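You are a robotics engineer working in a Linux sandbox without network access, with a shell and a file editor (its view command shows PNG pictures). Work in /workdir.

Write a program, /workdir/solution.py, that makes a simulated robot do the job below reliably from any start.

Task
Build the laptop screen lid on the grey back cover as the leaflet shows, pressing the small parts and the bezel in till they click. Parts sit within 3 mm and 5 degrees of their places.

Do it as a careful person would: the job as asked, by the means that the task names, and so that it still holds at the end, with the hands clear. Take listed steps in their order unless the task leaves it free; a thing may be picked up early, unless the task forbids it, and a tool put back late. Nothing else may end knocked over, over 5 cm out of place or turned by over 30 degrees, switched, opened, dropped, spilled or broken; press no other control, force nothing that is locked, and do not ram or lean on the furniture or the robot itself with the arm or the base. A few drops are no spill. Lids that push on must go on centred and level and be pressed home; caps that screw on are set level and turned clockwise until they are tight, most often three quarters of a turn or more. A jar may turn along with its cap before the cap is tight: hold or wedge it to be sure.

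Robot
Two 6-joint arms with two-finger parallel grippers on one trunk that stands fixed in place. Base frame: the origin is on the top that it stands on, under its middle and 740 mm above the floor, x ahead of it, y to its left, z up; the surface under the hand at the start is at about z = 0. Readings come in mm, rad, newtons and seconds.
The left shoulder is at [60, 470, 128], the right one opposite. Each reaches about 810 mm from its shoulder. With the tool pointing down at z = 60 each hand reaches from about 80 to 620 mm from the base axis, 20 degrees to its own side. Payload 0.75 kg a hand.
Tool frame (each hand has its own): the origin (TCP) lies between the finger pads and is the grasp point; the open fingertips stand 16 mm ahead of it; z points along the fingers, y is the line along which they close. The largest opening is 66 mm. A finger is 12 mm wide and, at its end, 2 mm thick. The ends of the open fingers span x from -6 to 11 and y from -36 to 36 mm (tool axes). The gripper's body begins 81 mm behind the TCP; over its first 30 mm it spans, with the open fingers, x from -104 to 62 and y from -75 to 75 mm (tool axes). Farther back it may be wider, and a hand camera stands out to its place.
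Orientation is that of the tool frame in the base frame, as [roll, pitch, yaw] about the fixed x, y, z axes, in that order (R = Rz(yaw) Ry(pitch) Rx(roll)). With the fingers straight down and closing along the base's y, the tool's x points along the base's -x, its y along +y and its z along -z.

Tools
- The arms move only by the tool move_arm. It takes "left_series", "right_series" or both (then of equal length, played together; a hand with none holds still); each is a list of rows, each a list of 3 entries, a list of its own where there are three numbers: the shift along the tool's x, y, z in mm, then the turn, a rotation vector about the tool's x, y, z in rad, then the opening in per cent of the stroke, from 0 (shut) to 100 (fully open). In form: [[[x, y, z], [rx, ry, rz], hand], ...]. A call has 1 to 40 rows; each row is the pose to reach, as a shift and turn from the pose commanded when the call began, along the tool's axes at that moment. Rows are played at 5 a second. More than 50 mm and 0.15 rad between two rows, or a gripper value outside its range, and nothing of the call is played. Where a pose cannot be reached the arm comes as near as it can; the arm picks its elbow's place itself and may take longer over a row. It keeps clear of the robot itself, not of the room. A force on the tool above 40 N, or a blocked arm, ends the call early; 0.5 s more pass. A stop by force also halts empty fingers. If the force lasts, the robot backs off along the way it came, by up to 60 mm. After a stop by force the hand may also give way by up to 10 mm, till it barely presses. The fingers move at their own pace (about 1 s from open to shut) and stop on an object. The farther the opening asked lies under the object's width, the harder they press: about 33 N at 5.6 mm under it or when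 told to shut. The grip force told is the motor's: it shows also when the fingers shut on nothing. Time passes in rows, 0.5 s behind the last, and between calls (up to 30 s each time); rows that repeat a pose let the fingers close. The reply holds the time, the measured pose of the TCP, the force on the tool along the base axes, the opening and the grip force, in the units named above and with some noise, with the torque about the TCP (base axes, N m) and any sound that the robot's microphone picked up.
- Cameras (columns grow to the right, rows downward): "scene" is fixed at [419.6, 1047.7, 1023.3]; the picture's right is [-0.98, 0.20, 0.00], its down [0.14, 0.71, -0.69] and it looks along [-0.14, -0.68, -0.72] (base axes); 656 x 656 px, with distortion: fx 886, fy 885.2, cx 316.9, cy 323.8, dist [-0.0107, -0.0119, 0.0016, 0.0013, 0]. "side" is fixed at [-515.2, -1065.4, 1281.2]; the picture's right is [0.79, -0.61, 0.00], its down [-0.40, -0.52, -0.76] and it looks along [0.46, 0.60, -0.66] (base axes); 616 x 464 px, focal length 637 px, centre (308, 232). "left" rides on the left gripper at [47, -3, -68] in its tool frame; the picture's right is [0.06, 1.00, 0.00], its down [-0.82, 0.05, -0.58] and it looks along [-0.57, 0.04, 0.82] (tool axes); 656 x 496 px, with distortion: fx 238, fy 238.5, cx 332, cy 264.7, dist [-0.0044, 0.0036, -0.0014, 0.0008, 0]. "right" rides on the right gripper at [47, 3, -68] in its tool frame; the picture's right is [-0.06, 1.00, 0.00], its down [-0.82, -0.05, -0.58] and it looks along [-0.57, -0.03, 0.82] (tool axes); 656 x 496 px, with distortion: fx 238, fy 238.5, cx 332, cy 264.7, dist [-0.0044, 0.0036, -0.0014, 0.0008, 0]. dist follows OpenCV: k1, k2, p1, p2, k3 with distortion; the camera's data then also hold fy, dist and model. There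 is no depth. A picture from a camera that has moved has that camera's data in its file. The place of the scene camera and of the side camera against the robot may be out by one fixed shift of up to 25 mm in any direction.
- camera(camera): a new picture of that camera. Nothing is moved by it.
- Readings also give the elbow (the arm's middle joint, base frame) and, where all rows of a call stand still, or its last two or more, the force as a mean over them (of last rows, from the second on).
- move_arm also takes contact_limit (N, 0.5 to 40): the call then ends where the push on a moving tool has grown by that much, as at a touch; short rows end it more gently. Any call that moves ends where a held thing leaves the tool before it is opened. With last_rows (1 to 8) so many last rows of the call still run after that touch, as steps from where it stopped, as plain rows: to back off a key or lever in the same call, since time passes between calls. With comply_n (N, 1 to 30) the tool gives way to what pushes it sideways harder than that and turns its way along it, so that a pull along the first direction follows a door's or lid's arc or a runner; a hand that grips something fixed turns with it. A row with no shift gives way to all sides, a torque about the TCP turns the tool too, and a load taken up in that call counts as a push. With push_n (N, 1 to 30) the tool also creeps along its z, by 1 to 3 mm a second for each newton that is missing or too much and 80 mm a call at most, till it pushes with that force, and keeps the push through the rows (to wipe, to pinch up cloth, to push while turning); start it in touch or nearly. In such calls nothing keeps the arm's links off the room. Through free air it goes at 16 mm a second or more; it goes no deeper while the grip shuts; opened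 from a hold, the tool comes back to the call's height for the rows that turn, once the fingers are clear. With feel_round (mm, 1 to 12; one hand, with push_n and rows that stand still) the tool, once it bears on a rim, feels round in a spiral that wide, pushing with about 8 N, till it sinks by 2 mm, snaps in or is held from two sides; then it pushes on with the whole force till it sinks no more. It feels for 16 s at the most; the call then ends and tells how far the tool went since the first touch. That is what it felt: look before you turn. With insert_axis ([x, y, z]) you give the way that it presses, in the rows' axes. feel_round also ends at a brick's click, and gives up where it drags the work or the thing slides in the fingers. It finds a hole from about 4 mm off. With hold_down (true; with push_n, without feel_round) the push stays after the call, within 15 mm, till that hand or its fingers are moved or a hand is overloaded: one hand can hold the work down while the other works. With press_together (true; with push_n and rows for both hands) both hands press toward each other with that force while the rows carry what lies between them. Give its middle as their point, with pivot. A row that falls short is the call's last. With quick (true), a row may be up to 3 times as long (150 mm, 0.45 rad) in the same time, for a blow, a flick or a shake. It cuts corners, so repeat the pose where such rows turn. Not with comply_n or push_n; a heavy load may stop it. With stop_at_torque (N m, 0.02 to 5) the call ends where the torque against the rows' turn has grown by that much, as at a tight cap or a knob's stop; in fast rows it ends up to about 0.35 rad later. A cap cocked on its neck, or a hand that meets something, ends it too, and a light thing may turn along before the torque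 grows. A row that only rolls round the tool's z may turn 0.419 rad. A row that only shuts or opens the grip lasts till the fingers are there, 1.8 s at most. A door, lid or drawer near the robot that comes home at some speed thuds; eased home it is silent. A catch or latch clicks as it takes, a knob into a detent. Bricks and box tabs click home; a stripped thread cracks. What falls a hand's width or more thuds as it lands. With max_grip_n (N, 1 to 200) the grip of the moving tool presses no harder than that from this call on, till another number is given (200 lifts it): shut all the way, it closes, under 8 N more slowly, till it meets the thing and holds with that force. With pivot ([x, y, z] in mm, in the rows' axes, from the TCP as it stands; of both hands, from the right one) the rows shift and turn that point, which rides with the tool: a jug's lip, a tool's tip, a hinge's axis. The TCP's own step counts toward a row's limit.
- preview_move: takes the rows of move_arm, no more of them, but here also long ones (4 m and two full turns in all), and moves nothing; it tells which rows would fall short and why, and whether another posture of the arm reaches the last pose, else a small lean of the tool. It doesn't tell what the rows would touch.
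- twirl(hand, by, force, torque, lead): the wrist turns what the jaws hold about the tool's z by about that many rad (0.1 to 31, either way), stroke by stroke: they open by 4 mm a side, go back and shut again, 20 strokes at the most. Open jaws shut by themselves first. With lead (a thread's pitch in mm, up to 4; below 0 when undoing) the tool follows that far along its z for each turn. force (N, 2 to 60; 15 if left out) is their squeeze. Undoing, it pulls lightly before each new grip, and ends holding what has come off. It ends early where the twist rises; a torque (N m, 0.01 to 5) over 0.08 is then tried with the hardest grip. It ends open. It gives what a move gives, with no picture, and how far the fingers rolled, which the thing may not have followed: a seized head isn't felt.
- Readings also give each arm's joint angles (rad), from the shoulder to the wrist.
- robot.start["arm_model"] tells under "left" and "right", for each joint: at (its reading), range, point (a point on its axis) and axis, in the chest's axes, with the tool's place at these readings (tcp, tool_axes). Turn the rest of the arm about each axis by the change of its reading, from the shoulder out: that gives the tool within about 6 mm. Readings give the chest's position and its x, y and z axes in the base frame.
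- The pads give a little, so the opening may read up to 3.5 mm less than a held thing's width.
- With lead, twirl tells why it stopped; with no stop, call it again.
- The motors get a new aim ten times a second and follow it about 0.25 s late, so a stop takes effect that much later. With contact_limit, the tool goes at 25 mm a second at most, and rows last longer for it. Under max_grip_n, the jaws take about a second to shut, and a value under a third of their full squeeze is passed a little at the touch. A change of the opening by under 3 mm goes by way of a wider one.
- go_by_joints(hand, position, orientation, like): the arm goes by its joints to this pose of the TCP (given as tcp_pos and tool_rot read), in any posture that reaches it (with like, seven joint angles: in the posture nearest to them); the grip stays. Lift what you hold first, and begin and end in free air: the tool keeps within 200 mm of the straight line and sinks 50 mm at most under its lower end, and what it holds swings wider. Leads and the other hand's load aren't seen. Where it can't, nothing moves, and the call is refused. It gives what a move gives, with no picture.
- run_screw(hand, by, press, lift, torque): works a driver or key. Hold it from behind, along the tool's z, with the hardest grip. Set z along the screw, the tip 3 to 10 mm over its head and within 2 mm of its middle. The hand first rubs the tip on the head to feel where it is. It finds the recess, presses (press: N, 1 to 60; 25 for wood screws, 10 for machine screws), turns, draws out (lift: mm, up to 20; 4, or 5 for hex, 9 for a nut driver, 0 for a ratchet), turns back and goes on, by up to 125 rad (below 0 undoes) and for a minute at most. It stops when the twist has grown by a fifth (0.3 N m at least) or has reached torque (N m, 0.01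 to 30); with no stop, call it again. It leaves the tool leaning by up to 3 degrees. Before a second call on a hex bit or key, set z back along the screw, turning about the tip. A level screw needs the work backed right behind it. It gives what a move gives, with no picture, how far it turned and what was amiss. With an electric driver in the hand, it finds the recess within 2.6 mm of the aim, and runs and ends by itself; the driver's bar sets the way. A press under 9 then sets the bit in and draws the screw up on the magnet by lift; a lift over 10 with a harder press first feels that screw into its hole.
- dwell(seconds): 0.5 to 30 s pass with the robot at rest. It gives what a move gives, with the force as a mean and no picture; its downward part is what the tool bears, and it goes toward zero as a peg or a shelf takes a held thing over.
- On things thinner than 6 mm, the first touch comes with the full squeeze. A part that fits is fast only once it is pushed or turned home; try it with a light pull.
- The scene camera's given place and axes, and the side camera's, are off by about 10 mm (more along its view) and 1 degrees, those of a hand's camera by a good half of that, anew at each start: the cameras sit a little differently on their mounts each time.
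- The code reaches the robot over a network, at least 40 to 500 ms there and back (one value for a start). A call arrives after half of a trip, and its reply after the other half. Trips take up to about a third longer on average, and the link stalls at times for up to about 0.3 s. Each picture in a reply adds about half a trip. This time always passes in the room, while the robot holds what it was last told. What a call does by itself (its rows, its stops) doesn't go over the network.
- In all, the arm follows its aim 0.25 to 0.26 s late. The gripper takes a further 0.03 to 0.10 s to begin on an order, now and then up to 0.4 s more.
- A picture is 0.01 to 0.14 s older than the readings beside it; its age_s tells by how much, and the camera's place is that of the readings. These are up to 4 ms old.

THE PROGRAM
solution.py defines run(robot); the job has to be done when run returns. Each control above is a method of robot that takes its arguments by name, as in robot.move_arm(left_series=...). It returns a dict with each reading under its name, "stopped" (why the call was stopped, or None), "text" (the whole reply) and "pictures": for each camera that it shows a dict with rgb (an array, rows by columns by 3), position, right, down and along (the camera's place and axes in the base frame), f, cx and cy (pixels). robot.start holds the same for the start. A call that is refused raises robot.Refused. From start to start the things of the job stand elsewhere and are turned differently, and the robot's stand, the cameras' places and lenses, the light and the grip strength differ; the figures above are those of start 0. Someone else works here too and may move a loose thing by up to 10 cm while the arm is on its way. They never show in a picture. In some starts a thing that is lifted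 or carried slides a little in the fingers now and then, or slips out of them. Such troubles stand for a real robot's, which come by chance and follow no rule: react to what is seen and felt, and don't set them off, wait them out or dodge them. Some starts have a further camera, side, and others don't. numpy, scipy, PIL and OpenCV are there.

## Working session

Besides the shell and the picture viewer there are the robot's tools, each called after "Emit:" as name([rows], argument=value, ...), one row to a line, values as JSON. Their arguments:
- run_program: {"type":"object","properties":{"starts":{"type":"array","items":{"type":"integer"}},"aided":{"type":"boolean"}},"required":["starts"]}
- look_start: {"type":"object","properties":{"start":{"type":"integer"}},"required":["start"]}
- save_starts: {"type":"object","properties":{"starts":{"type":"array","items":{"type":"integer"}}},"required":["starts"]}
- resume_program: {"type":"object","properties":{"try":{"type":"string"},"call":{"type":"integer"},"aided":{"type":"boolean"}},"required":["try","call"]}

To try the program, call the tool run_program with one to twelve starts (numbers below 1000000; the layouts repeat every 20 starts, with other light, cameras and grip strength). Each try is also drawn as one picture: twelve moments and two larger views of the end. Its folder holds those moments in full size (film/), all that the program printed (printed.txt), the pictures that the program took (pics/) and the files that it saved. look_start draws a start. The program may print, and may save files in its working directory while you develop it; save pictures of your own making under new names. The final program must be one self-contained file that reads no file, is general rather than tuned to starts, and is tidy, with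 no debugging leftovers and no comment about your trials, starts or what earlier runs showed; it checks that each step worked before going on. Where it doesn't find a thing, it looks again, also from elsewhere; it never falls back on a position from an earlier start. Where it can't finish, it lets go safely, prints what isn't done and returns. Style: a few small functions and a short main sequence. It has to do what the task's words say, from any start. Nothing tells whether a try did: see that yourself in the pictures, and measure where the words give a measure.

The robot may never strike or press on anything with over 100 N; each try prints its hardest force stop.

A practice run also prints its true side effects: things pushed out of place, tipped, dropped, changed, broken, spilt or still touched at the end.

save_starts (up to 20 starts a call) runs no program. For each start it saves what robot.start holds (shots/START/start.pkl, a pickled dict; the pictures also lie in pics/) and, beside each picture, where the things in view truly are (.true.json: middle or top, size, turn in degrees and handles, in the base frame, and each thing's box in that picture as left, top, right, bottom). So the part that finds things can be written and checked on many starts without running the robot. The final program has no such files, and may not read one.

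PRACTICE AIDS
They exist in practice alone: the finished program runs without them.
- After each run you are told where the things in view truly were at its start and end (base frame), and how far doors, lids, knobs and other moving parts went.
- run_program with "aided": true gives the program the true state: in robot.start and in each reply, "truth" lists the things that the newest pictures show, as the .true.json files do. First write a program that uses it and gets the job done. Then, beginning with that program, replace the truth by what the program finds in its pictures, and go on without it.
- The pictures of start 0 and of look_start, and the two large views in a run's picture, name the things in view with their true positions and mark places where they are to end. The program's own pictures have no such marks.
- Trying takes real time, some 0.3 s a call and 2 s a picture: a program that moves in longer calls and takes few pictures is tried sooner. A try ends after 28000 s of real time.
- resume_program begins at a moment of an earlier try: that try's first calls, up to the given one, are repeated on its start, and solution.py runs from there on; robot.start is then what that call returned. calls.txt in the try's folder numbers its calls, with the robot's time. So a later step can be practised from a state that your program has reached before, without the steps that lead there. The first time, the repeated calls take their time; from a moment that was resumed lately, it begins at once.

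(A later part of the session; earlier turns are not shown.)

```bash
cd /workdir && wc -l src/*.py && cat src/90_job.py
```

```text
   15 src/00_head.py
   70 src/10_geometry.py
   45 src/25_view.py
  210 src/30_fit.py
   99 src/35_things.py
  105 src/40_kinematics.py
   49 src/42_room.py
  199 src/45_arm.py
  165 src/50_search.py
  180 src/60_bench.py
  119 src/65_survey.py
  104 src/70_plan.py
  290 src/80_handling.py
  221 src/90_job.py
 1871 total
# ---------------------------------------------------------------- the job

SEATS = {'left hinge': [(-89.3, 112, FLOOR)], 'right hinge': [(-89.3, -112, FLOOR)],
         'panel': [(3, 0, FLOOR + 3)], 'bezel': [(0, 0, FLOOR + .1)],
         **{kind: part[3] for kind, part in SMALL_PARTS.items()}}


def approach(bench, thing, goals):
    """Plans the thing's move, hovers over it and plans again with what is seen from there."""
    move = plan_move(bench, thing, goals)
    for _ in range(4):
        if not move or thing_on_top(bench, thing, move):
            return move
        #> say('== move', thing.kind, move.arm.side, round(move.cost, 1), 'grasp', showp(move.grasp), 'from', showp(thing.pose), 'to', showp(move.goal))
        bench.move, move.arm.opening = move, move.width + 26
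        bench.go(move.arm, pose(UP * HOVER) @ thing.pose @ move.grasp)
        find_again(bench, move.arm, thing)
        move = plan_move(bench, thing, goals, move.arm)
        if move and hovers_over(move.arm, thing.pose @ move.grasp):
            return move
    raise Trouble(f'the hand did not get over the {thing.kind}')


def set_aside(bench, thing, goals):
    """Takes the thing to one of the (pose, cost) goals on the bench, or else moves what lies on it."""
    move = approach(bench, thing, goals)
    large = thing_on_top(bench, thing, move)
    if large:
        return clear_away(bench, large, [thing.points()])
    if not move:
        raise Trouble(f'the {thing.kind} cannot be set aside')
    pick(bench, move)
    put_down(bench, move.goal)


def roll_over(bench, bumper):
    """Tips a bumper on to its next long side, or takes it to where that can be done. Its sides all look alike."""
    spots = [spot for s in BOTH for spot in spots_aside(bench, bumper, bench.nest.place + [-100, s * 220, 0], 50, [])]
    middle = 4 * UP
    tipping = nudge(np.array([0, 0, .7, 0, rad(68), 0]), middle)
    tipped = [(spot @ tipping, cost) for spot, cost in spots if not bench.is_over_lid(bumper.place)]
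    set_aside(bench, bumper, tipped + [(spot, cost + 15) for spot, cost in spots])
    if tilt_of(bumper.pose) > rad(45):
        bench.misfits, bench.failed = 1, []
    bumper.pose = flat(*carry(bumper.pose, middle)[:2], 0, yaw_of(bumper.pose))


def clear_away(bench, large, points):
    """Moves the loose panel to a bare place beside the work, or shifts the bezel till the points are uncovered."""
    was = large.place
    first_place, _ = bench.covered.setdefault(large.kind, (was, large.footprint()))
    if large.kind == 'bezel':
        goals = spots_aside(bench, large, np.r_[first_place[:2], 8], 105, [(group, 12 / len(points)) for group in points])
    else:
        arm = min(bench.arms, key=lambda arm: arm.sign * sum(bezel.place[1] for bezel in bench.sightings('bezel')))
        centre = bench.nest.place + [0, arm.sign * 560, 0]
        tops = [TopView(view_from_above(bench, centre + [x, 0, 0], 300), 5, 1.5, []) for x in (-110, 90)]
        clutter = np.unique(np.vstack([top.places[top.clutter()] for top in tops]) // 15, axis=0) * 15 + 7.5
        clutter = clutter[large.gaps(clutter) > 20]
        strange = np.unique(clutter[~bench.holds_place(clutter)] // 30, axis=0) * 30
        bench.strange = np.c_[strange + [15, 15, 45], np.full(len(strange), 20)]
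        goals = spots_aside(bench, large, centre, 120, [(clutter, 10)])
    set_aside(bench, large, goals)
    bench.clues.append(was)


def look_under(bench, large, kind):
    """Moves the panel or the bezel off the ground that it has covered all along, and looks there for that kind."""
    first_place, points = bench.covered.get(large.kind, (large.place, large.footprint()))
    points = points[large.gaps(points) < 8]
    bench.covered[large.kind] = first_place, points
    if len(points) and not bench.credible(kind):
        clear_away(bench, large, points[::len(points) // 40 + 1, None])
        follow_clues(bench, kind)


def find(bench, kind):
    """The clearest sighting of a kind. If there is none it looks again, also under the panel and the bezel."""
    follow_clues(bench, kind, ORDER[len(bench.built):].count(kind))
    look_everywhere(bench, kind, .9)
    for cover_up in ('panel', 'bezel', 'bezel'):
        for large in bench.sightings(cover_up):
            look_under(bench, large, kind)
    look_everywhere(bench, kind, -.9)
    if not bench.credible(kind):
        bench.astray.add(kind)
        bench.clues.append(bench.nest.place)
    if not bench.sightings(kind):
        raise Trouble(f'no {kind} was found')
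    return (bench.credible(kind) or bench.sightings(kind))[0]


def free_seats(bench, thing):
    """The (pose, cost) goals that are still open to a thing; small parts go in either way round."""
    def taken(seat, things):
        return any(other is not thing and other.kind == thing.kind and norm(other.place - seat[:3, 3]) < 25 for other in things)

    seats = [bench.nest.pose @ pose(seat) for seat in SEATS[thing.kind]]
    return [(seat @ flat(0, 0, 0, yaw), 20 * taken(seat, bench.loose)) for seat in seats if not taken(seat, bench.built)
            for yaw in ((0, np.pi) if thing.kind in SMALL_PARTS else (0,))]


def sits_in(bench, arm, thing, goal):
    """Looks whether the thing, just let go, lies in its seat."""
    arm.grip(WIDEST)
    thing.pose = pose(UP * .7) @ goal
    views = look_at_seat(bench, arm, thing.kind)
    if thing.kind in SMALL_PARTS:  # its seat's edges are so like its own that only a much better fit elsewhere counts
        others = [body for body in bench.bodies() if body is not thing]
        score = Thing(thing.kind, thing.pose, spread_of(.8, .7, .01, .025)).measure(views[0], others, 3, (6, 3), 0).score
        thing.spread = spread_of(3, 1, .04, .25)
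        thing.measure(views[0], others, 16, least=max(score + .2, .6))
    else:
        thing.spread = spread_of(2, 2.5, .02, .02)
        score = bench.measure(thing, views, 8)
    miss = difference(thing.pose, goal)
    #> say('SITS', thing.kind, round(score, 2), show(miss)); note_truth(bench, thing)
    if thing.kind == 'panel':  # it gives no click, so nothing else tells that it rests on a rib
        return score > .4 and abs(miss[:2]).max() < 1.8 and tilt_of(thing.pose) < rad(1)
    play = min(1 + .4 * bench.misfits, 2.5) if thing.kind == 'bezel' else 2.5
    return (score > .35 or thing.kind in SMALL_PARTS) and norm(miss[:2]) < play and miss[2] < 4.5 and abs(miss[5]) < rad(4)


def pressing_points(kind):
    """The points of a thing that are pressed, one after the other, till it clicks. The panel only lies in its place."""
    if kind in SMALL_PARTS:
        length, _, height, _ = SMALL_PARTS[kind]
        return [(0, y, height) for y in ([0, length / 4, -length / 4] if length > 20 else [0, 0])]
    all_round = [(x, y, 9) for x, y in ((-86, 0), (89, 30), (0, 137), (0, -137), (-86, 0))]
    return {'panel': [], 'bezel': all_round}.get(kind, [(0, 0, 1.7)] * 2)


def press_home(bench, move):
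    """Checks that the thing lies in its seat, and presses on it till it has clicked."""
    thing, goal, points = move.thing, move.goal, pressing_points(move.thing.kind)
    bench.misfits += 1
    height = thing.place[2] - goal[2, 3]
    if not sits_in(bench, move.arm, thing, goal):
        if not bench.clicked():
            raise Trouble(f'the {thing.kind} does not sit in its seat')
        if thing.kind in SMALL_PARTS:
            square_up(bench, thing, goal)
    for point in points:
        if bench.clicked() and height < PROUD:
            break
        height = press_on(bench, carry(goal, point), SEATINGS[thing.kind].pokes)
        #> note_truth(bench, thing)
        thing.pose = pose(UP * max(height, .7)) @ goal
        if height > PROUD:
            bench.sounds.clear()
            raise Trouble(f'the {thing.kind} stands proud of its seat')
    if points and 'snap' not in bench.sounds:
        raise Trouble(f'the {thing.kind} did not click')
    thing.pose = goal
    bench.loose = [other for other in bench.loose if other is not thing]
    bench.built.append(thing)


def put_in(bench, move):
    pick(bench, move)
    touch_down(bench, move.goal)
    let_go(bench)
    press_home(bench, move)


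def work_on(bench, kind):
    """One step toward fitting a thing of that kind: clears the way, hands it across, or fits it."""
    for move in bench.failed[-1:]:
        if bench.clicked() and move.thing.kind == kind and norm(move.thing.place - move.goal[:3, 3]) < 12:
            return press_home(bench, move)
    bench.sounds.clear()
    for large in bench.sightings(*LARGE):
        if large.kind != kind and bench.nest.gaps(large.points(200)).min() < 15:
            return clear_away(bench, large, [bench.nest.points()])
    thing = find(bench, kind)
    if kind == 'bumper' and bench.misfits > 1:  # it may have toppled
        return roll_over(bench, thing)
    move = approach(bench, thing, free_seats(bench, thing))
    large = thing_on_top(bench, thing, move)
    if large:
        clear_away(bench, large, [thing.points()])
    elif move:
        put_in(bench, move)
    else:
        between_arms = np.r_[bench.nest.place[0] - 170, 0, 0]
        set_aside(bench, thing, spots_aside(bench, thing, between_arms, 70, []))


def fit(bench, kind):
    """Fits one thing of that kind, starting afresh after each trouble. Tells whether it is in."""
    count, bench.move, bench.failed, bench.misfits = len(bench.built), None, [], 0
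    for _ in range(18):
        attempt(bench, work_on, kind)
        if len(bench.built) > count:
            return True
    return False


def withdraw(bench):
    for arm in bench.arms:
        bench.park(arm)


def run(robot):
    #> robot = Logged(robot)
    bench = Bench(robot)
    #> DBG.bench = bench
    try:
        #> if not restore(bench): \
        get_to_know(bench)
        for kind in ORDER[len(bench.built):]:
            #> say('=====', kind); checkpoint(bench)
            if not fit(bench, kind):
                break
        attempt(bench, withdraw)
    except (Trouble, robot.Refused) as trouble:
        print(trouble)
    #> except Exception as e: say(traceback.format_exc()); print('CRASH', repr(e))
    if len(bench.built) < len(ORDER):
        print('not fitted:', ', '.join(ORDER[len(bench.built):]))
    #> finish(bench)
```

```bash
cd /workdir && cat src/80_handling.py
```

```text
# ---------------------------------------------------------------- picking, putting and pressing

# How a kind is put in: the height over its seat where it first touches, the forces with which it is
# pressed in the grip, one after the other till it snaps, and those for the shut fingertips if it has not.
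Seating = collections.namedtuple('Seating', 'touch forces pokes')
SEATINGS = collections.defaultdict(lambda: Seating(1.5, (2,), (0, 3, 6, 10)), {
    'left hinge': Seating(6, (1.5,), (0, 3, 6, 10)), 'right hinge': Seating(6, (1.5,), (0, 3, 6, 10)),
    'panel': Seating(2.5, (3,), ()), 'bezel': Seating(2, (3,), (3, 7, 10, 13)),
    'cap': Seating(5.5, (2, 4), (0, 2, 4, 7)), 'bumper': Seating(4.2, (3,), (0, 3, 6, 10))})
GRASP_TOLERANCE = np.array([1, 1, .7, .02, .02, .02])
LINE_UP = 6.  # how far over its first touch a thing is lined up
PROUD = 3.  # a thing that stays so far over its seat rests on something else


class Hold:
    """A thing between the fingers of an arm."""

    def __init__(self, move):
        self.arm, self.thing, self.grasp, self.width, self.origin = move.arm, move.thing, move.grasp, move.width, move.thing.pose
        grip = inv(self.arm.tips()) @ self.origin
        # the closing fingers centre the thing and square it up
        held = grip @ move.grasp
        squaring = np.cross(held[:3, 1], [0, 1, 0]) * (self.thing.kind not in LARGE)
        self.grip = nudge(np.r_[0, -held[1, 3], 0, squaring], held[:3, 3]) @ grip

    def follow(self):
        self.thing.pose = self.arm.tips() @ self.grip

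    def is_empty(self):
        return self.arm.width < max(self.width - 3.5, .35)

    def check(self):
        if self.is_empty() or self.arm.width > self.width + 2.5:
            raise Trouble(f'the {self.thing.kind} is not in the fingers as it should be')

    def fit(self, bench, views, give, tries):
        """The score and the grip that the views show, if the thing may have moved by so much along the tips' axes."""
        self.follow()
        tips = self.arm.tips()
        axes = np.kron(np.eye(2), tips[:3, :3]) * give
        self.thing.spread = spread_of(.05, .05, .001, .001)
        self.thing.loosen(axes @ axes.T, tips[:3, 3])
        return bench.measure(self.thing, views, tries), inv(tips) @ self.thing.pose

    def measure(self, bench, views, may_have_slid=True):
        """Sees in the views how the thing sits in the fingers now."""
        self.check()
        if self.thing.kind in SMALL_PARTS:  # too small to tell its tilt
            give, slide = [.8, .3, .15, .003, .003, .012], [4, .3, .15, .003, .003, .012]
        elif self.thing.kind in LARGE:
            give, slide = [1.5, .5, .5, .03, .03, .012], [6, 1, 2, .08, .1, .025]
        else:
            give, slide = [1, .3, .3, .012, .03, .015], [3, .5, 1, .03, .1, .03]
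        score, grip = self.fit(bench, views, give, 3)
        if self.thing.kind in SMALL_PARTS and bench.is_over_lid(self.thing.place):
            score, grip = score + .1, self.grip  # the lid's edges behind it would draw it aside
        if may_have_slid and score < .6:
            slid_score, slid_grip = self.fit(bench, views, slide, 12)
            grip = slid_grip if slid_score > max(score + .17, .5) else grip
            #> grip is slid_grip and say('SLID', round(score, 2), round(slid_score, 2), show(difference(grip, self.grip)))
        self.grip = grip
        self.follow()
        #> note_truth(bench, self.thing)


def leeway(bench, thing, across):
    """How far off a thing at rest may be from where it was seen."""
    if thing.kind in LARGE:
        return spread_of(across, .5, .006, .02)
    return spread_of(across * .6, .7, .02, .05) if bench.is_over_lid(thing.place) else spread_of(across, .2, .004, .05)


def find_again(bench, arm, thing):
    """Finds the thing from where the hand hovers now. It may have been moved since it was last seen."""
    view, before = bench.look(arm), thing.pose
    bench.check_large(view)
    bench.notice([view])
    recognised, thing.spread = thing.pose is not before, leeway(bench, thing, 4)
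    least = .3 if thing.kind in SMALL_PARTS and bench.is_over_lid(thing.place) else .5
    if thing in bench.loose and thing.measure(view, bench.bodies(), 6).score < least and not recognised:
        bench.forget(thing)
    if thing not in bench.loose:
        raise Trouble(f'the {thing.kind} is not where it was seen')


def close_on(bench, move):
    """Brings the open fingers exactly beside the thing and shuts them."""
    arm, tips = move.arm, move.thing.pose @ move.grasp
    arm.settle(tips, GRASP_TOLERANCE, 6)
    #> say('at grasp', show(difference(tips, arm.tips())), 'bias', arm.bias * 1e3)
    if not arm.settle(tips, 2.3 * GRASP_TOLERANCE, 3):
        raise Trouble(f'the fingers did not get down beside the {move.thing.kind}')
    bench.hold = Hold(move)
    arm.grip(0)
    #> say('width', arm.width)
    bench.hold.check()


def pick(bench, move):
    """Grips the thing that the hand hovers over, and lifts it."""
    arm, thing, snaps = move.arm, move.thing, bench.sounds.count('snap')
    bench.move, arm.opening, tips = move, move.opening, thing.pose @ move.grasp
    arm.glide(pose(UP * 3) @ tips, .3)
    arm.settle(tips, 2 * GRASP_TOLERANCE, 3)
    if arm.tips()[2, 3] > tips[2, 3] + 4:
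        raise Trouble(f'the fingers met something over the {thing.kind}')
    thing.spread = leeway(bench, thing, 2)
    if thing.measure(bench.look(arm), bench.bodies(), 3).score < .25:
        bench.forget(thing)
        raise Trouble(f'the {thing.kind} is no longer between the fingers')
    close_on(bench, move)
    if bench.sounds.count('snap') > snaps:
        raise Trouble(f'the {thing.kind} clicked in as it was gripped')
    arm.glide(pose(UP * 28) @ arm.tips(), .2)
    bench.hold.measure(bench, [bench.look(arm)])


def carry_over(bench, goal, height):
    hold = bench.hold
    bench.travel(hold.arm, pose(UP * height) @ goal @ inv(hold.grip), .45 if hold.thing.kind in LARGE else .8)
    hold.check()


def let_go(bench):
    """Takes the push off, opens the fingers a little and lifts them clear."""
    arm = bench.hold.arm
    arm.relax()
    bench.hold.follow()
    arm.grip(arm.width + 12)
    bench.hold = None
    arm.glide(pose(UP * 32) @ arm.tips(), .3)


def lower(bench, goal, forces):
    """Lets the held thing down, and presses harder and harder till it snaps. Tells by how much it misses the goal."""
    hold = bench.hold
    depth = (hold.arm.tips() @ hold.grip @ hold.grasp)[2, 3] - (goal @ hold.grasp)[2, 3]
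    for force in forces:
        hold.arm.press(max(depth, 0), force)
        #> say('press', force, show(difference(hold.arm.tips() @ hold.grip, goal)), hold.arm.reply[hold.arm.side + '_force'], hold.arm.width)
        depth = 0
        if bench.clicked():
            break
    hold.follow()
    return difference(hold.thing.pose, goal)


def put_down(bench, goal):
    """Sets the held thing down anywhere on the bench."""
    hold = bench.hold
    carry_over(bench, goal, 25)
    hold.arm.glide(pose(UP * 7) @ goal @ inv(hold.grip), .25)
    lower(bench, goal, (0, 2))
    let_go(bench)
    hold.thing.spread = spread_of(3, 3, .03, .03)
    if hold.thing.kind in LARGE:
        bench.check_large(bench.look(hold.arm))


def side_view_pose(bench, arm):
    """A pose from which the free hand sees its own end of the lid: from straight above, if the other leaves it room."""
    for yaw, lean, eye in ((90, 15, (0, 145, 165)), (90, 25, (0, 205, 155)), (-90, -25, (0, 265, 155))):
        turn = rot_z(arm.sign * rad(yaw)) @ rot_y(rad(lean))
        tips = bench.nest.pose @ pose(np.multiply(eye, (1, arm.sign, 1)) - turn @ arm.mount[:3, 3], turn)
        if arm.reaches(tips) and bench.clearance(arm, [arm.joints_for(tips)]) > 20:
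            break
    #> say('side view', yaw, lean, arm.reaches(tips), round(bench.clearance(arm, [arm.joints_for(tips)])))
    return tips


def look_at_seat(bench, arm, kind):
    """Views of a thing at its seat. A large one, which hides much of the lid, is also seen from the other hand."""
    return [bench.look(arm, kind != 'panel')] + ([bench.look(bench.other(arm), True)] if kind in LARGE else [])


def line_up(bench, goal):
    """Brings the held thing just over its seat, by nudging and looking in turn."""
    hold, kind = bench.hold, bench.hold.thing.kind
    arm, touch = hold.arm, pose(UP * SEATINGS[kind].touch) @ goal
    tolerance = np.array([.7, .7, 2, .014, .014, .005] if kind in LARGE else [.7, .7, 2.3, .03, .03, .02])
    hold.measure(bench, look_at_seat(bench, arm, kind), kind != 'cap')  # a black cap does not show against the bezel
    if not arm.reaches(goal @ inv(hold.grip)):
        raise Trouble(f'the {kind} has turned in the fingers')
    arm.glide(pose(UP * (LINE_UP + 1)) @ touch @ inv(hold.grip), .3)
    for number in range(6):
        arm.settle(touch, .8 * tolerance, 6, LINE_UP, hold.grip)
        views = look_at_seat(bench, arm, kind)
        if kind not in SMALL_PARTS:  # so near its seat, a small part's edges can't be told from the seat's
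            hold.measure(bench, views, False)
        #> say('miss', show(difference(touch, hold.thing.pose))); kind in SMALL_PARTS and note_truth(bench, hold.thing)
        if arm.settle(touch, tolerance * (1.1 + number / 5), 0, LINE_UP, hold.grip):
            return
    raise Trouble(f'the {kind} could not be lined up')


def touch_down(bench, goal):
    """Sets the held thing in its seat. If it lands beside it or stays high, it is lifted and lined up anew."""
    hold, kind = bench.hold, bench.hold.thing.kind
    for number in range(4):
        carry_over(bench, goal, 25)
        if kind in LARGE and number == 0:
            helper = bench.other(hold.arm)
            helper.opening = WIDEST
            bench.travel(helper, side_view_pose(bench, helper))
        line_up(bench, goal)
        miss = lower(bench, goal, (0,))
        #> say('TOUCH', kind, show(miss))
        centred = abs(miss[:2]).max() < (1.2 if kind in SMALL_PARTS else 1.6) + .2 * number
        if centred and not bench.clicked():
            miss = lower(bench, goal, SEATINGS[kind].forces)
        if bench.clicked() or (centred and miss[2] < 1.5 * PROUD + number):
            return
        hold.arm.glide(pose(UP * 3) @ hold.arm.tips(), .2)
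        if bench.clicked():
            lower(bench, goal, (0,))
            return
    raise Trouble(f'the {kind} does not go into its seat')


def square_up(bench, thing, goal):
    """Turns a part that has clicked in askew straight, by shutting the fingers on it."""
    thing.pose = goal
    move = plan_move(bench, thing, [(goal, 0)])
    move.arm.opening = move.opening + 6
    bench.go(move.arm, pose(UP * 15) @ goal @ move.grasp)
    bench.look(move.arm)
    close_on(bench, move)
    let_go(bench)


def press_on(bench, point, forces):
    """Presses on a point of a part with the shut fingertips, harder and harder till it is down and has clicked.

    Tells how far over the point the tips stayed. A loose part that does not go down at a light push is not forced.
    """
    options = []
    for arm, yaw, lean in itertools.product(bench.arms, np.arange(4) * np.pi / 2, (0, .2, -.2, .4, -.4)):
        tips = pose(point, bench.nest.pose[:3, :3] @ rot_z(yaw) @ rot_y(lean)) @ pose((-5 * np.sign(lean), 0, 0))
        cost = reach_cost(arm, tips) + 5 * abs(lean) + norm(arm.joints_for(tips) - arm.joints) / 2
        options.append((cost + crowding_cost(bench, arm, tips, 0, bench.scenery), arm, tips))
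    _, arm, tips = min(options, key=lambda option: option[0])
    arm.opening = 0
    bench.go(arm, pose(UP * 18) @ tips)
    bench.look(arm)
    arm.settle(tips, [1, 1, 3, .04, .04, .06], 6, 10)
    depth = arm.tips()[2, 3] - tips[2, 3]
    for force in forces:
        arm.press(max(depth, 0), force)
        #> say('poke', carry(inv(bench.nest.pose), point), force, show(difference(arm.tips(), tips)), arm.reply[arm.side + '_force'])
        depth, height = 0, arm.tips()[2, 3] - tips[2, 3]
        if height < PROUD if bench.clicked() else height > PROUD and force > forces[0]:
            break
    arm.relax()
    arm.glide(pose(UP * 28) @ arm.tips())
    return height


def back_off(bench):
    """After a trouble: takes the hands up from the work, and puts back what they still hold."""
    hold, move, bench.move = bench.hold, bench.move, None
    if move:
        bench.failed.append(move)
        if hold.is_empty() if hold else bench.is_over_lid(move.thing.place):
            bench.astray.add(move.thing.kind)
    if hold:
        hold.follow()
        if hold.is_empty():
            bench.forget(hold.thing)
            bench.hold = None
        elif bench.clicked() or norm(hold.thing.place - hold.origin[:3, 3]) < 8:
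            let_go(bench)
    for arm in bench.arms:
        arm.bias = np.zeros(6)
        if arm.tips()[2, 3] < 40:
            arm.glide(pose(UP * 35) @ arm.tips(), .3)
        if not arm.in_step:
            arm.resync()
    if bench.hold:
        put_down(bench, hold.origin)


def attempt(bench, action, *arguments):
    """Carries out an action, and backs off if it runs into trouble. Tells whether it went through."""
    for number in range(5):
        try:
            back_off(bench) if number else action(bench, *arguments)
            return number == 0
        except Trouble as trouble:
            print(trouble)
    raise Trouble('the hands cannot be got clear')
```

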